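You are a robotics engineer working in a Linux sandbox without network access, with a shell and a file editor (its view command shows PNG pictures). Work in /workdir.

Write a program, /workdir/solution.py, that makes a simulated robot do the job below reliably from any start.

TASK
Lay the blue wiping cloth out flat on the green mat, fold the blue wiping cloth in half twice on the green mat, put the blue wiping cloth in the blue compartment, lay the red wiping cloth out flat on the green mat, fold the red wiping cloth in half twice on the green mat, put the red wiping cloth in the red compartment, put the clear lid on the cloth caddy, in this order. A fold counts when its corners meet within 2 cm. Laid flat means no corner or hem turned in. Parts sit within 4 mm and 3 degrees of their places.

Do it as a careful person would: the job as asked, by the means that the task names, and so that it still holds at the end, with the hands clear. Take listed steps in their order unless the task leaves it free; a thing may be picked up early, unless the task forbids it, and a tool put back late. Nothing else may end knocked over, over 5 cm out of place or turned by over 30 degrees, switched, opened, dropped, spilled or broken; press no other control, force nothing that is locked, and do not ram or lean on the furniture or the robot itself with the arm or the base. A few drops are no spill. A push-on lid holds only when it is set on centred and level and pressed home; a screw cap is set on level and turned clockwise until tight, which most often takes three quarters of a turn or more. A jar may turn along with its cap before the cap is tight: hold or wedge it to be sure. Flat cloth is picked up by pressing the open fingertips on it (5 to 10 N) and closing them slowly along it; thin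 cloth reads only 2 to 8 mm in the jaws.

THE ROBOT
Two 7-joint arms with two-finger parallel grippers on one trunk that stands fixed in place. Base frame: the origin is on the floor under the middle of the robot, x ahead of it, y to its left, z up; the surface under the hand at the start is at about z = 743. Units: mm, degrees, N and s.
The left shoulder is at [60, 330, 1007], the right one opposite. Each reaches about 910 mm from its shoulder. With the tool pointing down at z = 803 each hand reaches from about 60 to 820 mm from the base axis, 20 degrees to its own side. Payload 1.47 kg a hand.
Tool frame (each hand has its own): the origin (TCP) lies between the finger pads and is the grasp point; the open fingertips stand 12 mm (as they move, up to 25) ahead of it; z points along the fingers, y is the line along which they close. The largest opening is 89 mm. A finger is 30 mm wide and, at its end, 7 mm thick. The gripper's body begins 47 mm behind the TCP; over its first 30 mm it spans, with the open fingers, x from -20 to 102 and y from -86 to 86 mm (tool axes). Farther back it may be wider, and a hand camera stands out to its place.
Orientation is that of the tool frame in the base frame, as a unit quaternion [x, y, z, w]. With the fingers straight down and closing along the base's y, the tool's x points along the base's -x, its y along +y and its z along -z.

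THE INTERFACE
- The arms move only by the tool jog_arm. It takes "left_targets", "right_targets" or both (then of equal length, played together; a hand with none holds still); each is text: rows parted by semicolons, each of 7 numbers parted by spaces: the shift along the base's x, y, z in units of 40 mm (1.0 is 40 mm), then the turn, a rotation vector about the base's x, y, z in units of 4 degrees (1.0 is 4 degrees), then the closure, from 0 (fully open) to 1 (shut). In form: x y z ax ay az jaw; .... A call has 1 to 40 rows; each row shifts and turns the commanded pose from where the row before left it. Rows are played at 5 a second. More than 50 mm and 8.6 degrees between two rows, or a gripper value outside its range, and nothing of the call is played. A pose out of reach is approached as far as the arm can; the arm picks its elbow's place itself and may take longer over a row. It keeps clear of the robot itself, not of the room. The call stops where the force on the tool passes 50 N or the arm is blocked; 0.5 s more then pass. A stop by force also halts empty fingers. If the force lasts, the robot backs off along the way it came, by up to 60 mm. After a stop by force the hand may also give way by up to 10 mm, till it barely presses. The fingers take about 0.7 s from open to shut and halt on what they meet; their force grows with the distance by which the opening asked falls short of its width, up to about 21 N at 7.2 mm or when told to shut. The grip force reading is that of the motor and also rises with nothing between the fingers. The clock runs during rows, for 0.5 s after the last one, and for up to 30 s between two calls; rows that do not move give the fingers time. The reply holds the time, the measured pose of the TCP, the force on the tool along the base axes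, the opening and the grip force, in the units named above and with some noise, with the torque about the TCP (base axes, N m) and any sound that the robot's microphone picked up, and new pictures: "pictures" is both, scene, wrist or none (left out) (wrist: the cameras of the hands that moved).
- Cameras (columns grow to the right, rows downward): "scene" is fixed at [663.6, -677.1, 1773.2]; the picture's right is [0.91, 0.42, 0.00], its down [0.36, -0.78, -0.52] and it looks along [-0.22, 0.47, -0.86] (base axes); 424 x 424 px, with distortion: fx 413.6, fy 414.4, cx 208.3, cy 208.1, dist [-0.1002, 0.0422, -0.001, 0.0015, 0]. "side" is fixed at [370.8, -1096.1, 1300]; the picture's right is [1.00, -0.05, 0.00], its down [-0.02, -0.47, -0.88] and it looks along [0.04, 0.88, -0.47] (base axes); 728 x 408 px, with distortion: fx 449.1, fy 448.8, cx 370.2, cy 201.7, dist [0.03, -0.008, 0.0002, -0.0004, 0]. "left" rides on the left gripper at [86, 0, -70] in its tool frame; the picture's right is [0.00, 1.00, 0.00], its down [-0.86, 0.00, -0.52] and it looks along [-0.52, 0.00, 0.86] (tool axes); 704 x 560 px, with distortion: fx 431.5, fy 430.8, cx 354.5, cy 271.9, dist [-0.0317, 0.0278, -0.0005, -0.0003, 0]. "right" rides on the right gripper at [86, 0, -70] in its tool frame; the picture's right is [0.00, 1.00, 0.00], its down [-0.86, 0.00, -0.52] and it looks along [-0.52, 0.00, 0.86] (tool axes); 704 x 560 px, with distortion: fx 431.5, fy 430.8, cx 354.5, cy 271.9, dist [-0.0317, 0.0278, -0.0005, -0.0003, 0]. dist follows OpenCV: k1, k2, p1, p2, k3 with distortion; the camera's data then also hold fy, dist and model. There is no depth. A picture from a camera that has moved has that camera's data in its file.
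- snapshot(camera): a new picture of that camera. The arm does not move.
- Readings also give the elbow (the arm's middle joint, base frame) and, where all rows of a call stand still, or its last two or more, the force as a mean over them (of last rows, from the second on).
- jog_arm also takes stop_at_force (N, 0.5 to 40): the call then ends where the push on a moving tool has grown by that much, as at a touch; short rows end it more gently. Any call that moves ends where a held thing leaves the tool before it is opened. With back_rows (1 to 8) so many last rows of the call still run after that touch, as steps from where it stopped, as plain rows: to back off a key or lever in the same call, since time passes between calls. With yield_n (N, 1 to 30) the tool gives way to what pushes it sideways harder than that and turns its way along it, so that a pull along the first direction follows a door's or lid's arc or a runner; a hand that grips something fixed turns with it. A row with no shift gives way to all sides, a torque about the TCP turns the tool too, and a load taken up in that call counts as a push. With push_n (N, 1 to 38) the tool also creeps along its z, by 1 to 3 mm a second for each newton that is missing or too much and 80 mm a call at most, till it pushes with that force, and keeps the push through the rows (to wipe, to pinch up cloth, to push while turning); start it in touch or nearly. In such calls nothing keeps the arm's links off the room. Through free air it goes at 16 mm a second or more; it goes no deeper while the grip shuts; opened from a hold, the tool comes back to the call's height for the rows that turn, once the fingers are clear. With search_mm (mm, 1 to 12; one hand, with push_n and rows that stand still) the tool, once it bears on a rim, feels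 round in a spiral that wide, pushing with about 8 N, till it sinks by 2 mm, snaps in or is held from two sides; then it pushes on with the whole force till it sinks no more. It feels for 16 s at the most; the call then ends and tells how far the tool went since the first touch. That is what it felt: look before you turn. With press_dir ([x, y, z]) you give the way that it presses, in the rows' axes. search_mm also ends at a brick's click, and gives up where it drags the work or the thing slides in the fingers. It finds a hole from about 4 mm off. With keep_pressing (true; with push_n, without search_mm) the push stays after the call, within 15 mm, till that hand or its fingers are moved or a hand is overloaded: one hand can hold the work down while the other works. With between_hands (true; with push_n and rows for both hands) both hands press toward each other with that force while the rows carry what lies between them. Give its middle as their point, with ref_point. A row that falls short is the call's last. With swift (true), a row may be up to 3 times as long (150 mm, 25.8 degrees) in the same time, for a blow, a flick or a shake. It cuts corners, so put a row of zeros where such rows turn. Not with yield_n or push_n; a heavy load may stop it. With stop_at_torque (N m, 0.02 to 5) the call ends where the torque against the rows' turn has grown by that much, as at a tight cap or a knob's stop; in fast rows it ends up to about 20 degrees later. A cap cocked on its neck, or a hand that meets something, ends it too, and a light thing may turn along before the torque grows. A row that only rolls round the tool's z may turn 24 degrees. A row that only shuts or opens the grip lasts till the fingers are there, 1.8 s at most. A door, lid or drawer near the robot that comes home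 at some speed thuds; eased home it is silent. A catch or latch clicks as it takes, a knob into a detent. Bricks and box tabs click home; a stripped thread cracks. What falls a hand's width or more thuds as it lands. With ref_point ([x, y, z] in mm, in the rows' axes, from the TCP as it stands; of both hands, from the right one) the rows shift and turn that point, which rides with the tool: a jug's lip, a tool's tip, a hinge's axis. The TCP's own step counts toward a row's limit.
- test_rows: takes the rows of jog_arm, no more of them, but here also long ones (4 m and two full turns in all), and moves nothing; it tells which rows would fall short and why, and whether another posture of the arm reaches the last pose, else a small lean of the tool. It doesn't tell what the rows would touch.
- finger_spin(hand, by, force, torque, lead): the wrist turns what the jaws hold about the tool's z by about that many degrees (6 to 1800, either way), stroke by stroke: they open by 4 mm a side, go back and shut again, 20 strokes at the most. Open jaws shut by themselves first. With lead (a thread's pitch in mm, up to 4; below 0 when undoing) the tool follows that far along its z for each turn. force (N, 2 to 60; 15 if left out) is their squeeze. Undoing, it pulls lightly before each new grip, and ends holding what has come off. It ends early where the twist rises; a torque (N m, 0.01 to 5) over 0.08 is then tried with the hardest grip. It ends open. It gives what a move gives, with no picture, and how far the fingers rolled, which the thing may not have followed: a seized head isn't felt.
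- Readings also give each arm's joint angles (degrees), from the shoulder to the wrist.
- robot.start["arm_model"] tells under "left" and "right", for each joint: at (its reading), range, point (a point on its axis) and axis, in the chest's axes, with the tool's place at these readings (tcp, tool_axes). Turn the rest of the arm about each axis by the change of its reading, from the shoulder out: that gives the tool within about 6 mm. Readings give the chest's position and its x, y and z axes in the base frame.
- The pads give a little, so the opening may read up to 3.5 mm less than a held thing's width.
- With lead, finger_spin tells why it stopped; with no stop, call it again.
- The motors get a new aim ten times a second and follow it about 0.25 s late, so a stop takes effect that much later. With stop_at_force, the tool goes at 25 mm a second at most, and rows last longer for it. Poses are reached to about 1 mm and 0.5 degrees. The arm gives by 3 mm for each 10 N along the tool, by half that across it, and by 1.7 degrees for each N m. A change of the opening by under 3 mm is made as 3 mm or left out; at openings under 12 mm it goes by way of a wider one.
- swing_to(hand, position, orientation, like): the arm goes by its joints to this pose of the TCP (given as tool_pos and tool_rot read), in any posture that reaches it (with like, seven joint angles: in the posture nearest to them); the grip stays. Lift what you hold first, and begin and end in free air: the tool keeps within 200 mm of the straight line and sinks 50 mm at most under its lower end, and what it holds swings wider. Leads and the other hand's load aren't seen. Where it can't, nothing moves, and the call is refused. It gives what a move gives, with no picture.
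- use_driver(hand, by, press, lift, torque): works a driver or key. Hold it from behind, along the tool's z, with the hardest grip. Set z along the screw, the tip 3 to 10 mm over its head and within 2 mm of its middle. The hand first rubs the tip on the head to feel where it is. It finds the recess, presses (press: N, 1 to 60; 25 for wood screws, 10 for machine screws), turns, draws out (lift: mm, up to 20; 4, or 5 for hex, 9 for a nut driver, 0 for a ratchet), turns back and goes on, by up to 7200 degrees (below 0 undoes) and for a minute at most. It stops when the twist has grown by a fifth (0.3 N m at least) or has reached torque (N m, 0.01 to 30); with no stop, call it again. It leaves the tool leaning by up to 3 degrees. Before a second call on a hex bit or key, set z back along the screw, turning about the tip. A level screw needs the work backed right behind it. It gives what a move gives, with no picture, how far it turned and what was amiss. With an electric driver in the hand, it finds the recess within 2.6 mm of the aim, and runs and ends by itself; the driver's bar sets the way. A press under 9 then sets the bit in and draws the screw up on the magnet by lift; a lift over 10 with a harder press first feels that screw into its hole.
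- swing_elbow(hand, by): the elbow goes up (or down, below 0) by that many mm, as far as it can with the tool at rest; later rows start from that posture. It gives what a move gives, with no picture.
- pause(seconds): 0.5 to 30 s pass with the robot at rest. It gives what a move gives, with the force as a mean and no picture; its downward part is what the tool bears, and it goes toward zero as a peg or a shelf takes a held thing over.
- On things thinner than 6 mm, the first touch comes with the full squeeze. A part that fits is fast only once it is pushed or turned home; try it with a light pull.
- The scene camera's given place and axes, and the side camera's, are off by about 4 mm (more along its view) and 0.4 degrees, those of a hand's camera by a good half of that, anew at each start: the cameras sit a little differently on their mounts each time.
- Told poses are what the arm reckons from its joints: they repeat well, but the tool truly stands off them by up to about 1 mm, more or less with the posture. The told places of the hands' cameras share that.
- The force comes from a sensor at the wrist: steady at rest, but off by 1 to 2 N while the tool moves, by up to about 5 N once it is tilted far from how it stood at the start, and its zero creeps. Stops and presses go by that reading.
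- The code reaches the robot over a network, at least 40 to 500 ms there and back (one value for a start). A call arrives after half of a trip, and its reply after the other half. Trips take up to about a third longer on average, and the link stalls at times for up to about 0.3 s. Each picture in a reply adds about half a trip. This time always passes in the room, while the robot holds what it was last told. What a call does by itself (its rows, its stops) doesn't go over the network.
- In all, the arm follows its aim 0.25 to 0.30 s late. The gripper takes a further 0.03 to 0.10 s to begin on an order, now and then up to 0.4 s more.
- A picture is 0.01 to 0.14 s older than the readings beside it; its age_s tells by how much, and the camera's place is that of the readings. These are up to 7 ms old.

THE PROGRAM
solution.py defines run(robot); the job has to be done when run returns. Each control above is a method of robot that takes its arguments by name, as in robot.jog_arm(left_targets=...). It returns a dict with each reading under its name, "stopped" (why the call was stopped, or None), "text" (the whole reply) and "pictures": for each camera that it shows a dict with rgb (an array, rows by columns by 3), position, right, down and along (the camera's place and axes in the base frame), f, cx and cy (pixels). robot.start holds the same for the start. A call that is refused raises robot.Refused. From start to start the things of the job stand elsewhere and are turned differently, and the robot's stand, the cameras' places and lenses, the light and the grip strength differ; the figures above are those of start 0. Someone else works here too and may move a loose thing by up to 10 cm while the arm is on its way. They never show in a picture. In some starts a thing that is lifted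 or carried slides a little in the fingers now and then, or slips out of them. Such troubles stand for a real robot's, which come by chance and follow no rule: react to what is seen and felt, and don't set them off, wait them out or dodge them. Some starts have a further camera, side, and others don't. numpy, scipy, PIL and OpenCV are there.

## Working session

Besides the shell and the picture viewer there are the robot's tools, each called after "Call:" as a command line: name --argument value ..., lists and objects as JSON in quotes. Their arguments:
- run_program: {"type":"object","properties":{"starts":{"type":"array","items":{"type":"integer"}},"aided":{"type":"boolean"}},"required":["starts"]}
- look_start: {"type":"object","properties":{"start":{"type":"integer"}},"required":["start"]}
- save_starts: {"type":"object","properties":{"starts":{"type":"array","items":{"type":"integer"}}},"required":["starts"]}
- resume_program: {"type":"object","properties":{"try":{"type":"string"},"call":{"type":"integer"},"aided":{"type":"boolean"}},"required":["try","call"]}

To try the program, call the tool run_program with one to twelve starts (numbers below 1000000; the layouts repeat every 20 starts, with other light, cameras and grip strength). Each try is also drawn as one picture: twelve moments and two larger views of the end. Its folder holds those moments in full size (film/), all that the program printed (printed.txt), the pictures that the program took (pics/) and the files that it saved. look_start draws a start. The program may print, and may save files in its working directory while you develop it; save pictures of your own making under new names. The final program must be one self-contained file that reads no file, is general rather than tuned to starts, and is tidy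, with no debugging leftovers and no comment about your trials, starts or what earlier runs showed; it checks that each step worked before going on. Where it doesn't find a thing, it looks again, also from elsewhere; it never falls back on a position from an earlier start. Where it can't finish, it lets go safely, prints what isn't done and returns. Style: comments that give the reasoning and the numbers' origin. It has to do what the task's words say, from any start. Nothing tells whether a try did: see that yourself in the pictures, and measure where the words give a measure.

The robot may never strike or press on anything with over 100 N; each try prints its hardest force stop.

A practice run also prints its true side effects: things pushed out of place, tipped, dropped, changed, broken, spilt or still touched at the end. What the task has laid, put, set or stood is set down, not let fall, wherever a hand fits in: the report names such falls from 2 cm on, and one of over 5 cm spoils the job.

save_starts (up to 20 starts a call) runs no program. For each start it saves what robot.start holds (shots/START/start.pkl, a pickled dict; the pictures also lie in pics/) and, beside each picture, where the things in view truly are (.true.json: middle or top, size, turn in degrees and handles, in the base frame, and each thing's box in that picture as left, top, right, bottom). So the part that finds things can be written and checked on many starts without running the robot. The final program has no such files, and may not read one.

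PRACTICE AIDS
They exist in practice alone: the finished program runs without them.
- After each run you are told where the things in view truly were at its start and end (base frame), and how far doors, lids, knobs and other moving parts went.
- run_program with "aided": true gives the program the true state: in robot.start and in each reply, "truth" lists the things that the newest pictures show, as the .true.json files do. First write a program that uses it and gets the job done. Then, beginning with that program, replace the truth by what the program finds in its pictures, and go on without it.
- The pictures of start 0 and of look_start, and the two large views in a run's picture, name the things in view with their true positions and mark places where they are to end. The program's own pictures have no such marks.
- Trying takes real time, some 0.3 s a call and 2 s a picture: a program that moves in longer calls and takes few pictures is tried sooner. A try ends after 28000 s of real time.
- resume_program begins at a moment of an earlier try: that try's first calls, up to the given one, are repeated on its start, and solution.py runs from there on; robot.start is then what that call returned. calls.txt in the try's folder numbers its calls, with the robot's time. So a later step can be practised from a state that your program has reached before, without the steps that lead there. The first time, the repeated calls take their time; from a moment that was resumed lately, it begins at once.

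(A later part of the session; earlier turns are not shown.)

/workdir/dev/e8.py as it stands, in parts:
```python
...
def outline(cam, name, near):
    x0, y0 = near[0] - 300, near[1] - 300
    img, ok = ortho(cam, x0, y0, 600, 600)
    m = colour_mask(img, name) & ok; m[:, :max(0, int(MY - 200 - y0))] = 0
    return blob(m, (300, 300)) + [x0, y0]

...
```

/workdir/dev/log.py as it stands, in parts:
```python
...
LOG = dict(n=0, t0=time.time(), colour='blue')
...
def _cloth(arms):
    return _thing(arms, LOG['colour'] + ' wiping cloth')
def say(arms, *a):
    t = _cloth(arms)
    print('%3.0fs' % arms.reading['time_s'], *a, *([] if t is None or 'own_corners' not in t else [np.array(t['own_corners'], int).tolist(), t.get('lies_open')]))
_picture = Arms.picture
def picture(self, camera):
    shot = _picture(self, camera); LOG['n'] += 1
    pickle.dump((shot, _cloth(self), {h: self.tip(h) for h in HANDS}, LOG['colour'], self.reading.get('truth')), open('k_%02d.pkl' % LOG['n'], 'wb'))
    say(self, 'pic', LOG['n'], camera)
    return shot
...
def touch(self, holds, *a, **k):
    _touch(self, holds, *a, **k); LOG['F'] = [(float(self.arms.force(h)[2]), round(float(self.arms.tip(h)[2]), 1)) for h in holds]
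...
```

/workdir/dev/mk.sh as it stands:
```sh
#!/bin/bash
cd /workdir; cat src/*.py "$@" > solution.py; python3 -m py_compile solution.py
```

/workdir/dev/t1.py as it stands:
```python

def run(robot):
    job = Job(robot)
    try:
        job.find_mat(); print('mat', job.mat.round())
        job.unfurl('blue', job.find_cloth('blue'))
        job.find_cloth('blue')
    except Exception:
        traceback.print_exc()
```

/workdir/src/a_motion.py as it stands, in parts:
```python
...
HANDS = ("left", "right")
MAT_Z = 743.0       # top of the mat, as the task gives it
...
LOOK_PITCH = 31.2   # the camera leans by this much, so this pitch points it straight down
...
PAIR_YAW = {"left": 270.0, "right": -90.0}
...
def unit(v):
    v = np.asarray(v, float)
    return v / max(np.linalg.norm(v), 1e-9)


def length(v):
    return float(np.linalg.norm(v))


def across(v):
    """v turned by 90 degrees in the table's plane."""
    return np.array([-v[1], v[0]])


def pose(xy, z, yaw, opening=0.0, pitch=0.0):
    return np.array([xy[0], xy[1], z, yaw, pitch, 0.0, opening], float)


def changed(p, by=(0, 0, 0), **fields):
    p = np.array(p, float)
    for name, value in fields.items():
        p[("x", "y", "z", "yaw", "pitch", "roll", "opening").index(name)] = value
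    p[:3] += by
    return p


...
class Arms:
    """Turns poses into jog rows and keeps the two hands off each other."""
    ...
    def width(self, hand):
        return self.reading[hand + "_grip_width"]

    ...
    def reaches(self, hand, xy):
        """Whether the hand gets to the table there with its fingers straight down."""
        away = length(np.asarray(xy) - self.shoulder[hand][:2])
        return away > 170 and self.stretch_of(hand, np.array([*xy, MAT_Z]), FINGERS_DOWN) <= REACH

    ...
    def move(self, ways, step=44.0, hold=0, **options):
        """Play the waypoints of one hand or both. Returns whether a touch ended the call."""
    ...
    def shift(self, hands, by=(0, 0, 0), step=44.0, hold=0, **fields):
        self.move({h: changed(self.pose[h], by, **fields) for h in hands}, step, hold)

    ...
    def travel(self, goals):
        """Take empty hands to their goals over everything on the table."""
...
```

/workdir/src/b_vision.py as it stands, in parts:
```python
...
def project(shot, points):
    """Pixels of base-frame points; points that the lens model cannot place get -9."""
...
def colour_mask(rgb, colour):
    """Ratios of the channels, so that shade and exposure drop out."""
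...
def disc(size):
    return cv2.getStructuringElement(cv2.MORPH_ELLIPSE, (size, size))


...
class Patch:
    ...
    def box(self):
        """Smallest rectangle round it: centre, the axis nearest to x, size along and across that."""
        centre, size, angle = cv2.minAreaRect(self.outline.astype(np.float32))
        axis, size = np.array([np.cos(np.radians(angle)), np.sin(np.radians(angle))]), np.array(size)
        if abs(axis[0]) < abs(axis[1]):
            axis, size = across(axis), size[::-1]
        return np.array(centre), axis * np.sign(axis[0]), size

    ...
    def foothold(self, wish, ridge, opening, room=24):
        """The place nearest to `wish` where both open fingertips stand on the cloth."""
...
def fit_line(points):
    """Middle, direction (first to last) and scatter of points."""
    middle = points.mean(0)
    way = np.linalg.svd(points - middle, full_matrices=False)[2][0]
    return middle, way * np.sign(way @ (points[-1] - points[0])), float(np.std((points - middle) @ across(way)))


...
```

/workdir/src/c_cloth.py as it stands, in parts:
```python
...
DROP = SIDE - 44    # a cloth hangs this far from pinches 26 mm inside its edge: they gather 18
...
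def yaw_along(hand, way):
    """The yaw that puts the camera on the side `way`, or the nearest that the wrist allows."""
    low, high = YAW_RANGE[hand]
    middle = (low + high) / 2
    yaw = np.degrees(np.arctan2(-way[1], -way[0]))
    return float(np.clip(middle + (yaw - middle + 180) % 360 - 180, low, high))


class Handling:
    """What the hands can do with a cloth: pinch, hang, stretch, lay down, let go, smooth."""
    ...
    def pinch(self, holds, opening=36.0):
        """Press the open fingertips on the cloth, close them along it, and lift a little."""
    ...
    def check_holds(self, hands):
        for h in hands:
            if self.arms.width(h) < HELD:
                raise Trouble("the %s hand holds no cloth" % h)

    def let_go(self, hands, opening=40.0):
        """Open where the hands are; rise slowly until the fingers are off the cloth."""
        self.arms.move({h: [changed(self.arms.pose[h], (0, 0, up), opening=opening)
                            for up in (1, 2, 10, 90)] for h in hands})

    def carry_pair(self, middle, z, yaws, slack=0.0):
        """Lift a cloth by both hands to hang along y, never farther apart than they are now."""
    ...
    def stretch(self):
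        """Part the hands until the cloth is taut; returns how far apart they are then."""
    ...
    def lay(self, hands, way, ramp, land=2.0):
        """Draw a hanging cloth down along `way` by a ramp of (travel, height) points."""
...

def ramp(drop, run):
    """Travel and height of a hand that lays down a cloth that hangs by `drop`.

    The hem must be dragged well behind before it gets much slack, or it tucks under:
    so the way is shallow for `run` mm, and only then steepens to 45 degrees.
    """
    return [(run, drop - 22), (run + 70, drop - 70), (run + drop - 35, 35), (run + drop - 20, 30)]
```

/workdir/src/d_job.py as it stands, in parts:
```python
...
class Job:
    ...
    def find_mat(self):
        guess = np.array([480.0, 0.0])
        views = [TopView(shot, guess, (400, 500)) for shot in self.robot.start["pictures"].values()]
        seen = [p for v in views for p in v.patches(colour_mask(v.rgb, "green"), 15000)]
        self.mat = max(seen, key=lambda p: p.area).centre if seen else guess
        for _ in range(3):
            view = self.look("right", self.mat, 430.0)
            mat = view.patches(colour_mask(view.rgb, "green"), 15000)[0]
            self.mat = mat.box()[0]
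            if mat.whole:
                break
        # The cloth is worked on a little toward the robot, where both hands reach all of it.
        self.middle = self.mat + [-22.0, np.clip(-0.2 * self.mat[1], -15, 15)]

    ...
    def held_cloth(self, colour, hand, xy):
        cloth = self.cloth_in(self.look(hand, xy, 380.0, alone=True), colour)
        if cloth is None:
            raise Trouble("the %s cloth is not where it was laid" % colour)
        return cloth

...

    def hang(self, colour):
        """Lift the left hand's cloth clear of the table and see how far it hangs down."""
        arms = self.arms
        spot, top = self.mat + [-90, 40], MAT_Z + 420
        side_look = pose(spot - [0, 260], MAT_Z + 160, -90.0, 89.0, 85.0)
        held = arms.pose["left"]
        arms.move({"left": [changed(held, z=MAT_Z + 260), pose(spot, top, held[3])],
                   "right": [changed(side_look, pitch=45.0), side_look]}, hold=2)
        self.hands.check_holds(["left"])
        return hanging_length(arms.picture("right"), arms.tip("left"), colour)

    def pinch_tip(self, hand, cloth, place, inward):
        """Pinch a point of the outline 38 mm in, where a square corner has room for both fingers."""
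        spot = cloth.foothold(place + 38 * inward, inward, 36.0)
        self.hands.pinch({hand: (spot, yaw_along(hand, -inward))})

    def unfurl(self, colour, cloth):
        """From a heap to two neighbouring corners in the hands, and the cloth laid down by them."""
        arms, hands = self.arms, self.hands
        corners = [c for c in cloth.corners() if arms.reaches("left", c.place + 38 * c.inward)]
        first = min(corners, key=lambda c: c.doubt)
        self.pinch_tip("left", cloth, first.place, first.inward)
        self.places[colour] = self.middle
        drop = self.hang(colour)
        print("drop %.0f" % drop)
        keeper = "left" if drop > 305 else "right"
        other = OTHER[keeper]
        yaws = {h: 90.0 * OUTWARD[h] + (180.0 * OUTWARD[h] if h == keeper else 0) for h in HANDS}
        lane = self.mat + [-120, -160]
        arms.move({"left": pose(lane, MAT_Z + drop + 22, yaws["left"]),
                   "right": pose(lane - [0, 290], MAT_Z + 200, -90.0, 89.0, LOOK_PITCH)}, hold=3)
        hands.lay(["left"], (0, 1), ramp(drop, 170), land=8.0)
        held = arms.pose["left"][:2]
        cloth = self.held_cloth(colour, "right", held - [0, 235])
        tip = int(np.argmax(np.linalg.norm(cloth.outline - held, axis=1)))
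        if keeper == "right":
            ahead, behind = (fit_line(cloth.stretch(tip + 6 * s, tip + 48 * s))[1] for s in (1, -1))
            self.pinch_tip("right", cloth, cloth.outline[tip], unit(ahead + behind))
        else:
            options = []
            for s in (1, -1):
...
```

Call:
run_program --starts '[1]' --aided true

```text
start 1: the program ran to its end; ended at 39 s after 21 calls; force stops 0; side effects: wiper blue is still touched; picture: runs/011_start1/film.png
truly, at the start (base frame, mm): blue wiping cloth middle [406.0, 331.0, 759.0], its own corners [[426.0, 430.0, 741.0], [394.0, 341.0, 741.0], [334.0, 267.0, 741.0], [490.0, 344.0, 743.0]], 27% lying open; green mat top [489.0, 45.0, 743.0], turned -90.0 degrees; blue compartment top [393.0, -260.0, 744.0], turned -90.0 degrees; red wiping cloth middle [675.0, 355.0, 761.0], its own corners [[596.0, 407.0, 753.0], [653.0, 348.0, 742.0], [639.0, 307.0, 741.0], [724.0, 436.0, 741.0]], 23% lying open; red compartment top [574.0, -260.0, 744.0], turned -90.0 degrees; clear lid middle [556.0, -461.0, 758.0], turned -90.0 degrees; cloth caddy middle [484.0, -260.0, 765.0], turned -90.0 degrees
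truly, at the end (base frame, mm): blue wiping cloth middle [383.0, 247.0, 753.0], its own corners [[379.0, 214.0, 746.0], [420.0, 116.0, 744.0], [308.0, 174.0, 752.0], [353.0, 272.0, 754.0]], 31% lying open; green mat top [489.0, 45.0, 743.0], turned -90.0 degrees; blue compartment top [393.0, -260.0, 744.0], turned -90.0 degrees; red wiping cloth middle [675.0, 355.0, 761.0], its own corners [[596.0, 407.0, 753.0], [653.0, 348.0, 742.0], [639.0, 307.0, 741.0], [724.0, 436.0, 741.0]], 23% lying open; red compartment top [574.0, -260.0, 744.0], turned -90.0 degrees; clear lid middle [556.0, -461.0, 758.0], turned -90.0 degrees; cloth caddy middle [484.0, -260.0, 765.0], turned -90.0 degrees
  4s pic 1 right [[426, 430, 741], [394, 341, 741], [334, 267, 741], [490, 344, 743]] 0.27
  5s pic 2 right [[426, 430, 741], [394, 341, 741], [334, 267, 741], [490, 344, 743]] 0.27
  6s pic 3 right [[426, 430, 741], [394, 341, 741], [334, 267, 741], [490, 344, 743]] 0.27
mat [486.  45.]
  9s pic 4 left [[426, 430, 741], [394, 341, 741], [334, 267, 741], [490, 344, 743]] 0.27
     pinch l [460, 315] y220 w2.8 F [(6.7, 742.5)]
 24s pic 5 right [[357, 70, 973], [360, 120, 896], [432, 102, 973], [429, 114, 1154]] 0.15
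drop 290
 39s pic 6 right [[379, 214, 746], [420, 116, 744], [308, 175, 752], [353, 272, 754]] 0.31
     pinch r [427, 155] y-239 w88.4 F [(6.7, 742.5)]
Traceback (most recent call last):
  File "solution.py", line 761, in run
    job.unfurl('blue', job.find_cloth('blue'))
    ~~~~~~~~~~^^^^^^^^^^^^^^^^^^^^^^^^^^^^^^^^
  File "solution.py", line 682, in unfurl
    self.pinch_tip("right", cloth, cloth.outline[tip], unit(ahead + behind))
    ~~~~~~~~~~~~~~^^^^^^^^^^^^^^^^^^^^^^^^^^^^^^^^^^^^^^^^^^^^^^^^^^^^^^^^^^
  File "solution.py", line 659, in pinch_tip
    self.hands.pinch({hand: (spot, yaw_along(hand, -inward))})
    ~~~~~~~~~~~~~~~~^^^^^^^^^^^^^^^^^^^^^^^^^^^^^^^^^^^^^^^^^^
  File "solution.py", line 749, in pinch
    try: _pinch(self, holds, *a, **k)
         ~~~~~~^^^^^^^^^^^^^^^^^^^^^^
  File "solution.py", line 504, in pinch
    self.touch(holds, opening, PRESS)
    ~~~~~~~~~~^^^^^^^^^^^^^^^^^^^^^^^
  File "solution.py", line 754, in touch
    _touch(self, holds, *a, **k); LOG['F'] = [(float(self.arms.force(h)[2]), round(float(self.arms.tip(h)[2]), 1)) for h in holds]
    ~~~~~~^^^^^^^^^^^^^^^^^^^^^^
  File "solution.py", line 492, in touch
    arms.travel({h: pose(xy, MAT_Z + 16, yaw, opening) for h, (xy, yaw) in holds.items()})
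    ~~~~~~~~~~~^^^^^^^^^^^^^^^^^^^^^^^^^^^^^^^^^^^^^^^^^^^^^^^^^^^^^^^^^^^^^^^^^^^^^^^^^^^
  File "solution.py", line 257, in travel
    self.move({h: way(h)}, 46.0)
    ~~~~~~~~~^^^^^^^^^^^^^^^^^^^
  File "solution.py", line 199, in move
    raise Trouble("the hands would touch each other")
<run_path>.Trouble: the hands would touch each other
```

```bash
cd /workdir; python3 dev/show.py 4 330 runs/011_start1/k_0[3-6].pkl; cut -c1-150 runs/011_start1/calls.txt
```

```text
1 3.7 s jog_arm
2 3.8 s snapshot
3 4.8 s jog_arm
4 4.9 s snapshot
5 5.8 s jog_arm
6 5.9 s snapshot
7 9.2 s jog_arm
8 9.3 s snapshot
9 13.8 s jog_arm
10 15.7 s jog_arm
11 16.7 s jog_arm
12 17.7 s jog_arm
13 19.5 s jog_arm
14 20.5 s jog_arm
15 24.1 s jog_arm
16 24.2 s snapshot
17 28.9 s jog_arm
18 34.3 s jog_arm
19 35.7 s jog_arm
20 39.3 s jog_arm
21 39.4 s snapshot
```

View /workdir/t.png

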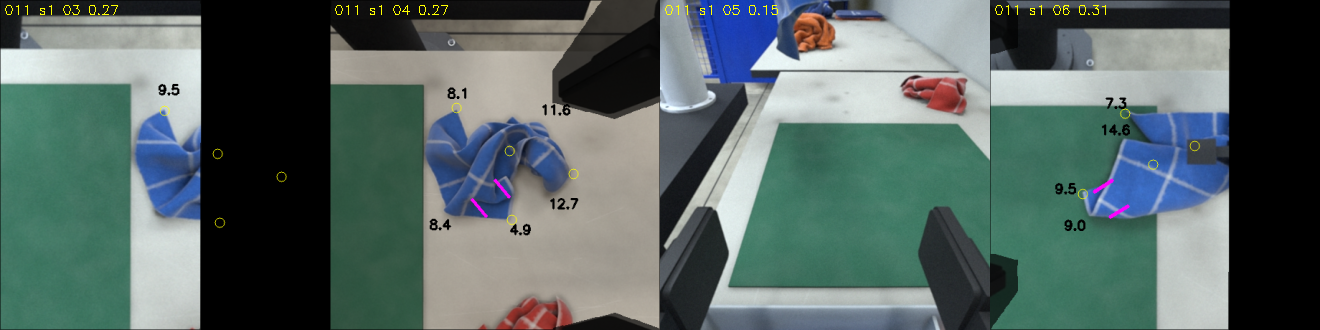

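```bash
cd /workdir; python3 - <<'EOF'
import re
s = open('src/c_cloth.py').read()
i = s.index('def ramp(')
s = s[:i] + '''def ramp(drop, doubt):
    """Travel and height of a hand that lays down a cloth that hangs by drop +- doubt.

    Hanging cloth is stiff like a rod, and its hem tucks under if it is stood on it. So the
    way falls by only 1 in 4 while the hem may be touching down, and then follows the arc
    of a falling rod, widened by a fifth to keep the hem dragging.
    """
    rod, angles = drop - doubt, np.radians([14, 30, 45, 60, 73])
    run = 4 * (drop + doubt - rod * np.cos(angles[0]))
    arc = [(run + 1.2 * rod * (np.sin(a) - np.sin(angles[0])), max(rod * np.cos(a), 30)) for a in angles]
    return [(0, drop + doubt), *arc, (run + 1.2 * rod * (1 - np.sin(angles[0])), 30)]
'''
open('src/c_cloth.py', 'w').write(s)
s = open('src/d_job.py').read()
i = s.index('    def hang(self')
s = s[:i] + '''    def hang(self, colour):
        """Lift the left hand's cloth clear of the table and see how far it hangs down."""
        arms, held = self.arms, self.arms.pose["left"]
        spot = self.mat + [0, 40]
        side_look = pose(spot - [45, 250], MAT_Z + 160, -100.0, 89.0, 85.0)
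        arms.move({"left": [changed(held, z=MAT_Z + 200), pose(spot, MAT_Z + 375, (held[3] + 270) / 2)],
                   "right": [changed(side_look, pitch=45.0), side_look]}, hold=2)
        self.hands.check_holds(["left"])
        return hanging_length(arms.picture("right"), arms.tip("left"), colour, self.mat)

    def hold_own_corner(self, colour, cloth):
        """Leave the left hand on one of the cloth's own corners, the rest trailing on the mat.

        What hangs lowest is always an own corner, and it trails last when the cloth is
        drawn down. Only from a corner does the cloth hang by nearly its diagonal.
        """
        arms, hands = self.arms, self.hands
        corners = [c for c in cloth.corners() if arms.reaches("left", c.place + 38 * c.inward)]
        first = min(corners, key=lambda c: c.doubt)
        place, inward = first.place, first.inward
        for tries_left in (3, 2, 1, 0):
            hands.pinch({"left": (cloth.foothold(place + 38 * inward, inward, 36.0), yaw_along("left", -inward))})
            self.places[colour] = self.middle
            drop = self.hang(colour)
            print("drop %.0f" % drop)
            way, lane = ramp(drop, 18), self.mat + [-110, -160]
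            arms.move({"left": pose(lane, MAT_Z + way[0][1], PAIR_YAW["left"]),
                       "right": pose(lane - [0, 280], MAT_Z + 220, -90.0, 89.0, LOOK_PITCH)}, hold=2)
            hands.lay(["left"], (0, 1), way, land=8.0)
            held = arms.pose["left"][:2]
            cloth = self.held_cloth(colour, "right", held - [0, max(drop - 110, 190)])
            tip = int(np.argmax(np.linalg.norm(cloth.outline - held, axis=1)))
            if drop > 305 or not tries_left:
                return cloth, tip
            place = cloth.outline[tip]
            inward = unit(sum(fit_line(cloth.stretch(tip + 6 * s, tip + 48 * s))[1] for s in (1, -1)))
            arms.move({"left": [changed(arms.pose["left"], (0, 0, up), opening=36.0) for up in (1, 2, 10, 90)],
                       "right": [arms.pose["right"], self.aside("right")]})

    def unfurl(self, colour, cloth):
        """From a heap to two neighbouring corners in the hands, and the cloth laid down by them."""
        arms, hands = self.arms, self.hands
        cloth, tip = self.hold_own_corner(colour, cloth)
        options = []
        for s in (1, -1):
            middle, way, rough = fit_line(cloth.stretch(tip + 8 * s, tip + 125 * s))
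            spot = cloth.stretch(tip + 100 * s, tip + 101 * s)[0] + 26 * s * across(way)
            options.append((rough + 20 * (not arms.reaches("right", spot)), spot, way))
        _, spot, way = min(options, key=lambda o: o[0])
        hands.pinch({"right": (cloth.foothold(spot, way, 36.0), yaw_along("right", way))})
        for turn, way in enumerate((1, -1, 1, -1)):
            hands.carry_pair(self.middle + [-220 * way, 0], MAT_Z + DROP + 14, PAIR_YAW, slack=10.0)
            span = hands.stretch()
            print("span %.0f" % span)
            if turn > 0 and 195 < span < 250:
                hands.lay(HANDS, (way, 0), ramp(DROP, 14))
                break
            hands.lay(HANDS, (way, 0), ramp(DROP - 20, 24))
            hands.let_go(["right"])
            held = arms.pose["left"][:2]
            cloth = self.held_cloth(colour, "right", self.middle + [0, -40])
            corners = [c for c in cloth.corners() if length(c.place - held) > 170
                       and (held[0] - c.place[0]) * way > 70]
            if not corners:
                break
            corner = min(corners, key=lambda c: c.doubt + abs(length(c.place - held) - 245) / 12)
            edge, side = sorted((corner.ahead, corner.behind), key=lambda e: -e @ (held - corner.place))
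            inward = across(edge) * np.sign(across(edge) @ side)
            spot = cloth.foothold(corner.place + 20 * edge + 26 * inward, edge, 36.0)
            hands.pinch({"right": (spot, yaw_along("right", edge))})
        hands.let_go(HANDS)


def hanging_length(shot, top, colour, mat):
    """How far a cloth hangs below the point `top`, in a picture from the side."""
    sideways = unit(np.cross([0, 0, 1], top - shot["position"]))
    down, aside = np.mgrid[0:top[2] - MAT_Z, -130:131].astype(float)
    points = top + aside[..., None] * sideways - down[..., None] * np.array([0, 0, 1.0])
    rgb = cv2.remap(shot["rgb"], project(shot, points).astype(np.float32), None, cv2.INTER_LINEAR)
    # Only the table round the mat counts as background: beyond it stand other coloured things.
    sight = points - shot["position"]
    behind = shot["position"] + sight * ((MAT_Z - shot["position"][2]) / np.minimum(sight[..., 2:], -1))
    clear = (behind[..., 0] > mat[0] - 225) & (length_of(behind[..., :2] - mat) < 640)
    mask = cv2.morphologyEx((colour_mask(rgb, colour) & clear).astype(np.uint8), cv2.MORPH_OPEN, disc(3))
    count, _, stats, _ = cv2.connectedComponentsWithStats(cv2.morphologyEx(mask, cv2.MORPH_CLOSE, disc(11)))
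    if count < 2:
        return 200.0  # it ends above that background, and no cloth hangs much shorter
    part = stats[1 + np.argmax(stats[1:, cv2.CC_STAT_AREA])]
    return float(part[cv2.CC_STAT_TOP] + part[cv2.CC_STAT_HEIGHT]) + 4  # the pale hem goes unseen
'''
s = s.replace('length_of(behind[..., :2] - mat)', 'np.linalg.norm(behind[..., :2] - mat, axis=-1)')
s = s.replace('''            self.mat = mat.box()[0]
            if mat.whole:
                break''', '''            guess, self.mat = self.mat, mat.box()[0]
            if length(self.mat - guess) < 40:
                break''')
open('src/d_job.py', 'w').write(s)
EOF
dev/mk.sh dev/log.py dev/t1.py && echo ok
```

```text
ok
```

Call:
run_program --starts '[1,2]' --aided true

```text
start 1: the program ran to its end; ended at 132 s after 61 calls; force stops 0; side effects: wiper blue is still touched; picture: runs/012_start1/film.png
truly, at the start (base frame, mm): blue wiping cloth middle [406.0, 331.0, 759.0], its own corners [[426.0, 430.0, 741.0], [394.0, 341.0, 741.0], [334.0, 267.0, 741.0], [490.0, 344.0, 743.0]], 27% lying open; green mat top [489.0, 45.0, 743.0], turned -90.0 degrees; blue compartment top [393.0, -260.0, 744.0], turned -90.0 degrees; red wiping cloth middle [675.0, 355.0, 761.0], its own corners [[596.0, 407.0, 753.0], [653.0, 348.0, 742.0], [639.0, 307.0, 741.0], [724.0, 436.0, 741.0]], 23% lying open; red compartment top [574.0, -260.0, 744.0], turned -90.0 degrees; clear lid middle [556.0, -461.0, 758.0], turned -90.0 degrees; cloth caddy middle [484.0, -260.0, 765.0], turned -90.0 degrees
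truly, at the end (base frame, mm): blue wiping cloth middle [372.0, 194.0, 750.0], its own corners [[408.0, 82.0, 744.0], [393.0, 276.0, 741.0], [402.0, 251.0, 748.0], [325.0, 51.0, 746.0]], 34% lying open; green mat top [489.0, 45.0, 743.0], turned -90.0 degrees; blue compartment top [393.0, -260.0, 744.0], turned -90.0 degrees; red wiping cloth middle [675.0, 355.0, 761.0], its own corners [[596.0, 407.0, 753.0], [653.0, 348.0, 742.0], [639.0, 307.0, 741.0], [724.0, 436.0, 741.0]], 23% lying open; red compartment top [574.0, -260.0, 744.0], turned -90.0 degrees; clear lid middle [556.0, -461.0, 758.0], turned -90.0 degrees; cloth caddy middle [484.0, -260.0, 765.0], turned -90.0 degrees
  4s pic 1 right [[426, 430, 741], [394, 341, 741], [334, 267, 741], [490, 344, 743]] 0.27
mat [486.  44.]
  7s pic 2 left [[426, 430, 741], [394, 341, 741], [334, 267, 741], [490, 344, 743]] 0.27
     pinch l [460, 314] y220 w2.8 F [(6.4, 742.0)]
 21s pic 3 right [[436, 80, 937], [442, 121, 892], [464, 13, 968], [504, 85, 1059]] 0.15
drop 200
 33s pic 4 right [[339, 44, 747], [321, -11, 745], [417, 73, 762], [380, 238, 741]] 0.3
     pinch l [309, 26] y99 w2.0 F [(6.4, 744.7)]
 52s pic 5 right [[497, 77, 846], [482, 37, 1024], [464, 23, 999], [468, 125, 838]] 0.13
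drop 266
 66s pic 6 right [[391, 36, 744], [411, 230, 741], [412, 206, 744], [291, 5, 745]] 0.33
     pinch l [323, 31] y50 w4.0 F [(6.3, 745.4)]
 87s pic 7 right [[499, 90, 1057], [487, 88, 870], [504, 109, 909], [515, 72, 1089]] 0.13
drop 263
100s pic 8 right [[344, 260, 741], [343, 48, 744], [355, 146, 744], [371, 310, 741]] 0.33
     pinch l [416, 58] y139 w2.0 F [(6.8, 746.0)]
119s pic 9 right [[474, 62, 869], [509, 58, 1070], [532, 63, 972], [458, 117, 838]] 0.13
drop 268
132s pic 10 right [[408, 82, 744], [393, 276, 741], [402, 251, 748], [325, 51, 746]] 0.34
     pinch r [321, 150] y-77 w88.8 F [(6.8, 746.0)]
Traceback (most recent call last):
  File "solution.py", line 773, in run
    job.unfurl('blue', job.find_cloth('blue'))
    ~~~~~~~~~~^^^^^^^^^^^^^^^^^^^^^^^^^^^^^^^^
  File "solution.py", line 698, in unfurl
    hands.pinch({"right": (cloth.foothold(spot, way, 36.0), yaw_along("right", way))})
    ~~~~~~~~~~~^^^^^^^^^^^^^^^^^^^^^^^^^^^^^^^^^^^^^^^^^^^^^^^^^^^^^^^^^^^^^^^^^^^^^^^
  File "solution.py", line 761, in pinch
    try: _pinch(self, holds, *a, **k)
         ~~~~~~^^^^^^^^^^^^^^^^^^^^^^
  File "solution.py", line 504, in pinch
    self.touch(holds, opening, PRESS)
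    ~~~~~~~~~~^^^^^^^^^^^^^^^^^^^^^^^
  File "solution.py", line 766, in touch
    _touch(self, holds, *a, **k); LOG['F'] = [(float(self.arms.force(h)[2]), round(float(self.arms.tip(h)[2]), 1)) for h in holds]
    ~~~~~~^^^^^^^^^^^^^^^^^^^^^^
  File "solution.py", line 492, in touch
    arms.travel({h: pose(xy, MAT_Z + 16, yaw, opening) for h, (xy, yaw) in holds.items()})
    ~~~~~~~~~~~^^^^^^^^^^^^^^^^^^^^^^^^^^^^^^^^^^^^^^^^^^^^^^^^^^^^^^^^^^^^^^^^^^^^^^^^^^^
  File "solution.py", line 257, in travel
    self.move({h: way(h)}, 46.0)
    ~~~~~~~~~^^^^^^^^^^^^^^^^^^^
  File "solution.py", line 199, in move
    raise Trouble("the hands would touch each other")
<run_path>.Trouble: the hands would touch each other

start 2: the program ran to its end; ended at 57 s after 27 calls; force stops 0; side effects: none; picture: runs/012_start2/film.png
truly, at the start (base frame, mm): blue wiping cloth middle [317.0, 279.0, 758.0], its own corners [[283.0, 380.0, 743.0], [291.0, 293.0, 741.0], [276.0, 185.0, 744.0], [418.0, 328.0, 742.0]], 30% lying open; green mat top [439.0, 45.0, 743.0], turned -90.0 degrees; blue compartment top [343.0, -260.0, 744.0], turned -90.0 degrees; red wiping cloth middle [605.0, 362.0, 760.0], its own corners [[525.0, 429.0, 749.0], [582.0, 366.0, 741.0], [586.0, 322.0, 747.0], [673.0, 443.0, 741.0]], 28% lying open; red compartment top [524.0, -260.0, 744.0], turned -90.0 degrees; clear lid middle [533.0, -492.0, 758.0], turned -95.0 degrees; cloth caddy middle [434.0, -260.0, 765.0], turned -90.0 degrees
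truly, at the end (base frame, mm): blue wiping cloth middle [400.0, 62.0, 764.0], its own corners [[431.0, 37.0, 757.0], [491.0, 71.0, 744.0], [460.0, 84.0, 744.0], [296.0, 121.0, 749.0]], 30% lying open; green mat top [439.0, 45.0, 743.0], turned -90.0 degrees; blue compartment top [343.0, -260.0, 744.0], turned -90.0 degrees; red wiping cloth middle [605.0, 362.0, 760.0], its own corners [[525.0, 429.0, 749.0], [582.0, 366.0, 741.0], [586.0, 322.0, 747.0], [673.0, 443.0, 741.0]], 28% lying open; red compartment top [524.0, -260.0, 744.0], turned -90.0 degrees; clear lid middle [533.0, -492.0, 758.0], turned -95.0 degrees; cloth caddy middle [434.0, -260.0, 765.0], turned -90.0 degrees
  4s pic 1 right [[283, 380, 743], [291, 293, 741], [276, 185, 744], [418, 328, 742]] 0.3
mat [441.  44.]
  7s pic 2 left [[283, 380, 743], [291, 293, 741], [276, 185, 744], [418, 328, 742]] 0.3
  9s pic 3 left [[283, 380, 743], [291, 293, 741], [276, 185, 744], [418, 328, 742]] 0.3
     pinch l [398, 292] y234 w1.7 F [(6.5, 741.8)]
 24s pic 4 right [[461, 69, 904], [382, 64, 840], [447, 92, 922], [423, 110, 1082]] 0.15
drop 292
 37s pic 5 right [[347, 191, 744], [270, 15, 746], [377, 247, 741], [319, 313, 741]] 0.4
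     pinch l [282, 51] y74 w1.3 F [(7.4, 744.8)]
Traceback (most recent call last):
  File "solution.py", line 773, in run
    job.unfurl('blue', job.find_cloth('blue'))
    ~~~~~~~~~~^^^^^^^^^^^^^^^^^^^^^^^^^^^^^^^^
  File "solution.py", line 691, in unfurl
    cloth, tip = self.hold_own_corner(colour, cloth)
                 ~~~~~~~~~~~~~~~~~~~~^^^^^^^^^^^^^^^
  File "solution.py", line 672, in hold_own_corner
    drop = self.hang(colour)
  File "solution.py", line 654, in hang
    arms.move({"left": [changed(held, z=MAT_Z + 200), pose(spot, MAT_Z + 375, (held[3] + 270) / 2)],
    ~~~~~~~~~^^^^^^^^^^^^^^^^^^^^^^^^^^^^^^^^^^^^^^^^^^^^^^^^^^^^^^^^^^^^^^^^^^^^^^^^^^^^^^^^^^^^^^^
  File "solution.py", line 218, in move
    raise Trouble(reply["stopped"] or "an arm fell short of its way")
<run_path>.Trouble: stopped in row 17 (left hand): the held thing left the tool; the commanded pose is now the measured one
```

```bash
cd /workdir; python3 dev/show.py 5 280 $(ls runs/012_start1/k_*.pkl | tail -n +2) $(ls runs/012_start2/k_*.pkl | tail -n +2)
```

```text
(no output)
```

View /workdir/t.png

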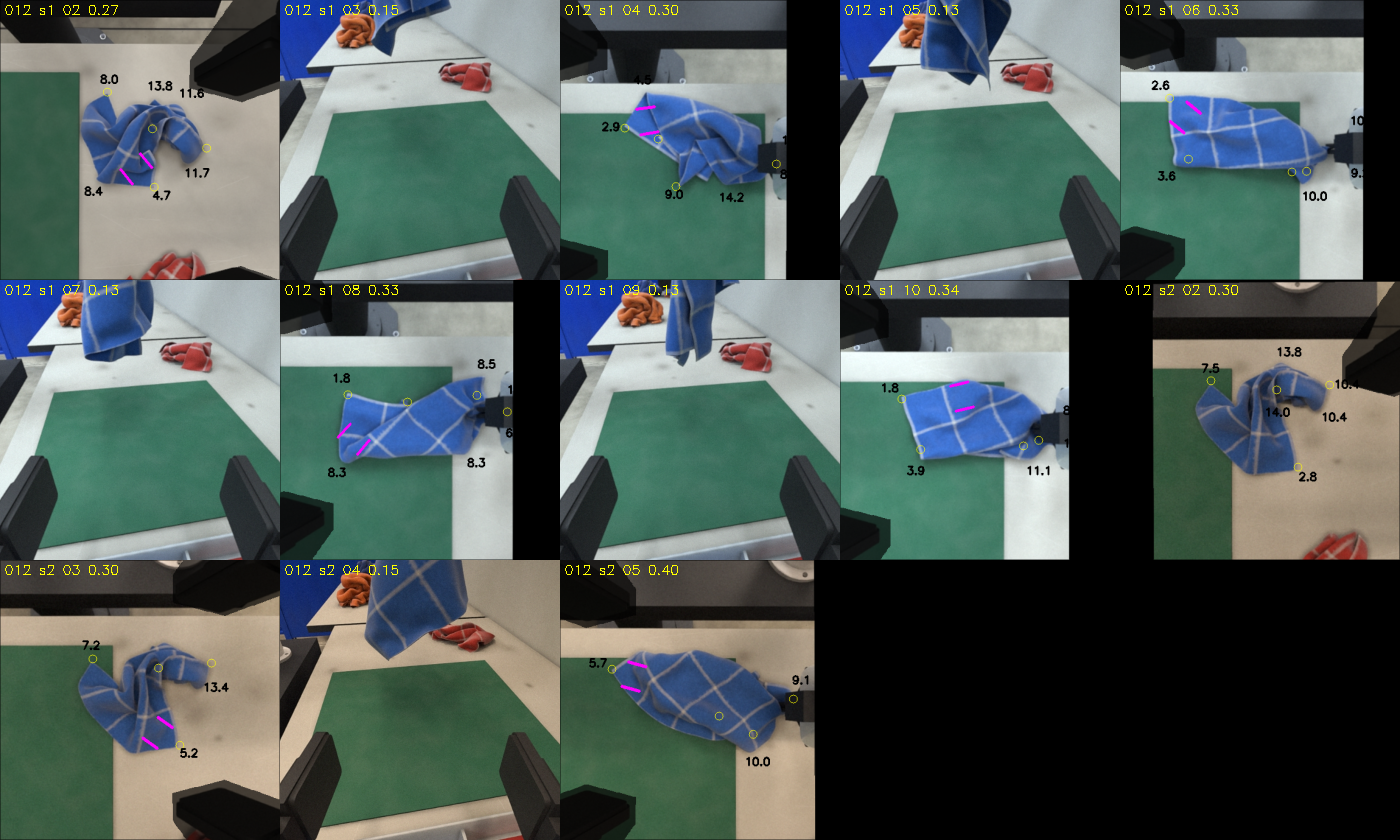

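```bash
cd /workdir
R=190 PLAIN=1 python3 dev/show.py 3 460 runs/012_start1/k_04.pkl runs/012_start2/k_03.pkl runs/012_start2/k_05.pkl
```

```text
(no output)
```

View /workdir/t.png

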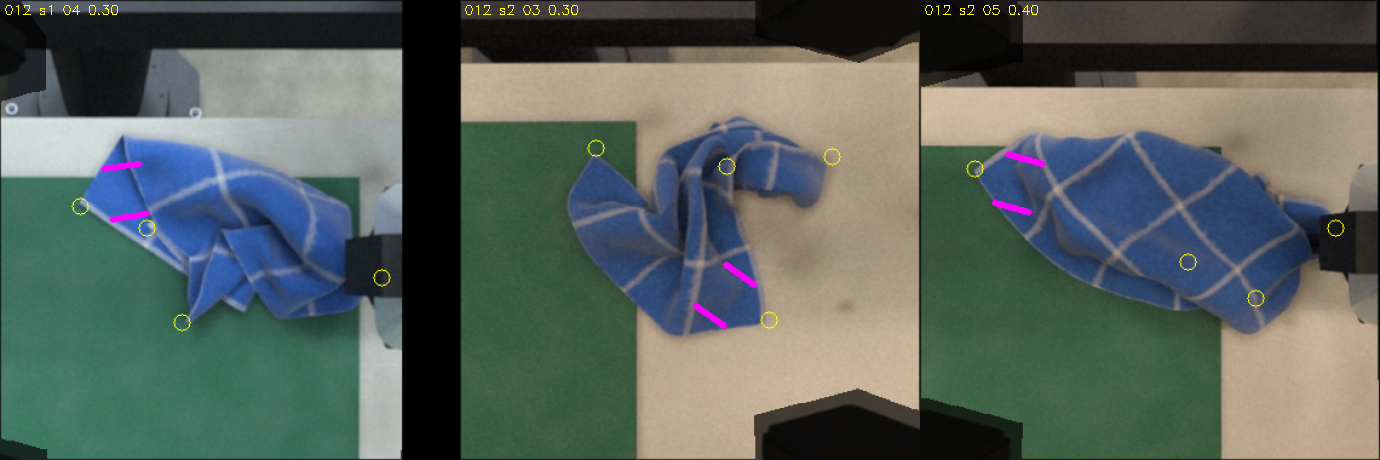

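```bash
cd /workdir; cat > dev/t2.py <<'EOF'

def run(robot):
    arms = Arms(robot); H = Handling(arms); t0 = time.time()
    K = lambda: np.array(_cloth(arms)['own_corners'])
    say(arms, 'start')
    k = K(); L = k[np.argsort(k[:, 1])[2:]].mean(0)[:2]; R = k[np.argsort(k[:, 1])[:2]].mean(0)[:2]
    arms.travel({'left': pose((400, 380), 900, 90), 'right': pose(R, 850, -90)})
    for press, d in ((1.5, (-20, 0)), (4, (0, -20))):
        k = K(); R = k[np.argsort(k[:, 1])[:2]][:, :2].max(0)
        H.touch({'right': (R + [14, 20], -90)}, 0.0, press)
        arms.move({'right': [changed(arms.pose['right'], (*d, up)) for up in (0, 10)]}, 6.0)
        say(arms, 'drag', press, LOG['F'])
    arms.travel({'right': pose((400, -250), 900, -90)})
    for P in (2.5, 4.5, 7):
        globals()['PRESS'] = P
        k = K(); c = k[np.argsort(k[:, 1])[2:]]; L = np.array([c[:, 0].max(), c[:, 1].min()])
        try: H.pinch({'left': (L + [26, -20], 90)})
        except Trouble as e: print(e)
        arms.shift(['left'], (0, 0, 25)); say(arms, 'lifted', P, arms.width('left'))
        arms.shift(['left'], z=745, step=15); H.let_go(['left'])
    print('real', time.time() - t0)
EOF
dev/mk.sh dev/log.py dev/t2.py
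```

```text
(no output)
```

Call:
resume_program --try "runs/009_start0" --call 64 --aided true

```text
start 0: the program ran to its end; ended at 193 s after 45 calls; force stops 0; side effects: none; picture: runs/013_start0/film.png
truly, at the start (base frame, mm): blue wiping cloth middle [359.0, 297.0, 758.0], its own corners [[318.0, 390.0, 741.0], [330.0, 300.0, 741.0], [330.0, 194.0, 744.0], [427.0, 345.0, 742.0]], 29% lying open; green mat top [439.0, 45.0, 743.0], turned -90.0 degrees; blue compartment top [343.0, -260.0, 744.0], turned -90.0 degrees; red wiping cloth middle [624.0, 358.0, 760.0], its own corners [[542.0, 401.0, 756.0], [606.0, 356.0, 743.0], [594.0, 309.0, 741.0], [680.0, 435.0, 741.0]], 25% lying open; red compartment top [524.0, -260.0, 744.0], turned -90.0 degrees; clear lid middle [522.0, -513.0, 758.0], turned -87.0 degrees; cloth caddy middle [434.0, -260.0, 765.0], turned -90.0 degrees
truly, at the end (base frame, mm): blue wiping cloth middle [437.0, 44.0, 746.0], its own corners [[374.0, 182.0, 744.0], [374.0, -87.0, 744.0], [363.0, -89.0, 744.0], [381.0, 157.0, 746.0]], 49% lying open; green mat top [439.0, 45.0, 743.0], turned -90.0 degrees; blue compartment top [343.0, -260.0, 744.0], turned -90.0 degrees; red wiping cloth middle [624.0, 358.0, 760.0], its own corners [[542.0, 401.0, 756.0], [606.0, 356.0, 743.0], [594.0, 309.0, 741.0], [680.0, 435.0, 741.0]], 25% lying open; red compartment top [524.0, -260.0, 744.0], turned -90.0 degrees; clear lid middle [522.0, -513.0, 758.0], turned -87.0 degrees; cloth caddy middle [434.0, -260.0, 765.0], turned -90.0 degrees
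133s start [[395, 186, 744], [395, -88, 744], [386, -95, 744], [386, 179, 745]] 0.51
143s drag 1.5 [(2.5, 745.0)] [[396, 187, 744], [374, -86, 744], [364, -93, 745], [387, 181, 745]] 0.5
152s drag 4 [(3.5, 745.1)] [[387, 169, 744], [374, -106, 744], [365, -112, 745], [378, 163, 745]] 0.51
     pinch l [413, 143] y90 w2.8 F [(1.3, 746.0)]
166s lifted 2.5 2.8 [[372, 174, 744], [374, -99, 744], [364, -104, 744], [412, 162, 761]] 0.47
     pinch l [400, 140] y90 w2.8 F [(5.7, 745.3)]
178s lifted 4.5 2.8 [[368, 177, 744], [374, -91, 744], [364, -94, 744], [390, 158, 777]] 0.47
     pinch l [406, 134] y90 w2.3 F [(7.6, 745.1)]
190s lifted 7 2.3 [[362, 178, 744], [374, -92, 744], [364, -95, 744], [395, 157, 779]] 0.48
real 266.8928372859955
```

```bash
uptime
```

```text
 00:15:54 up  3:34,  0 users,  load average: 0.05, 0.04, 0.00
```

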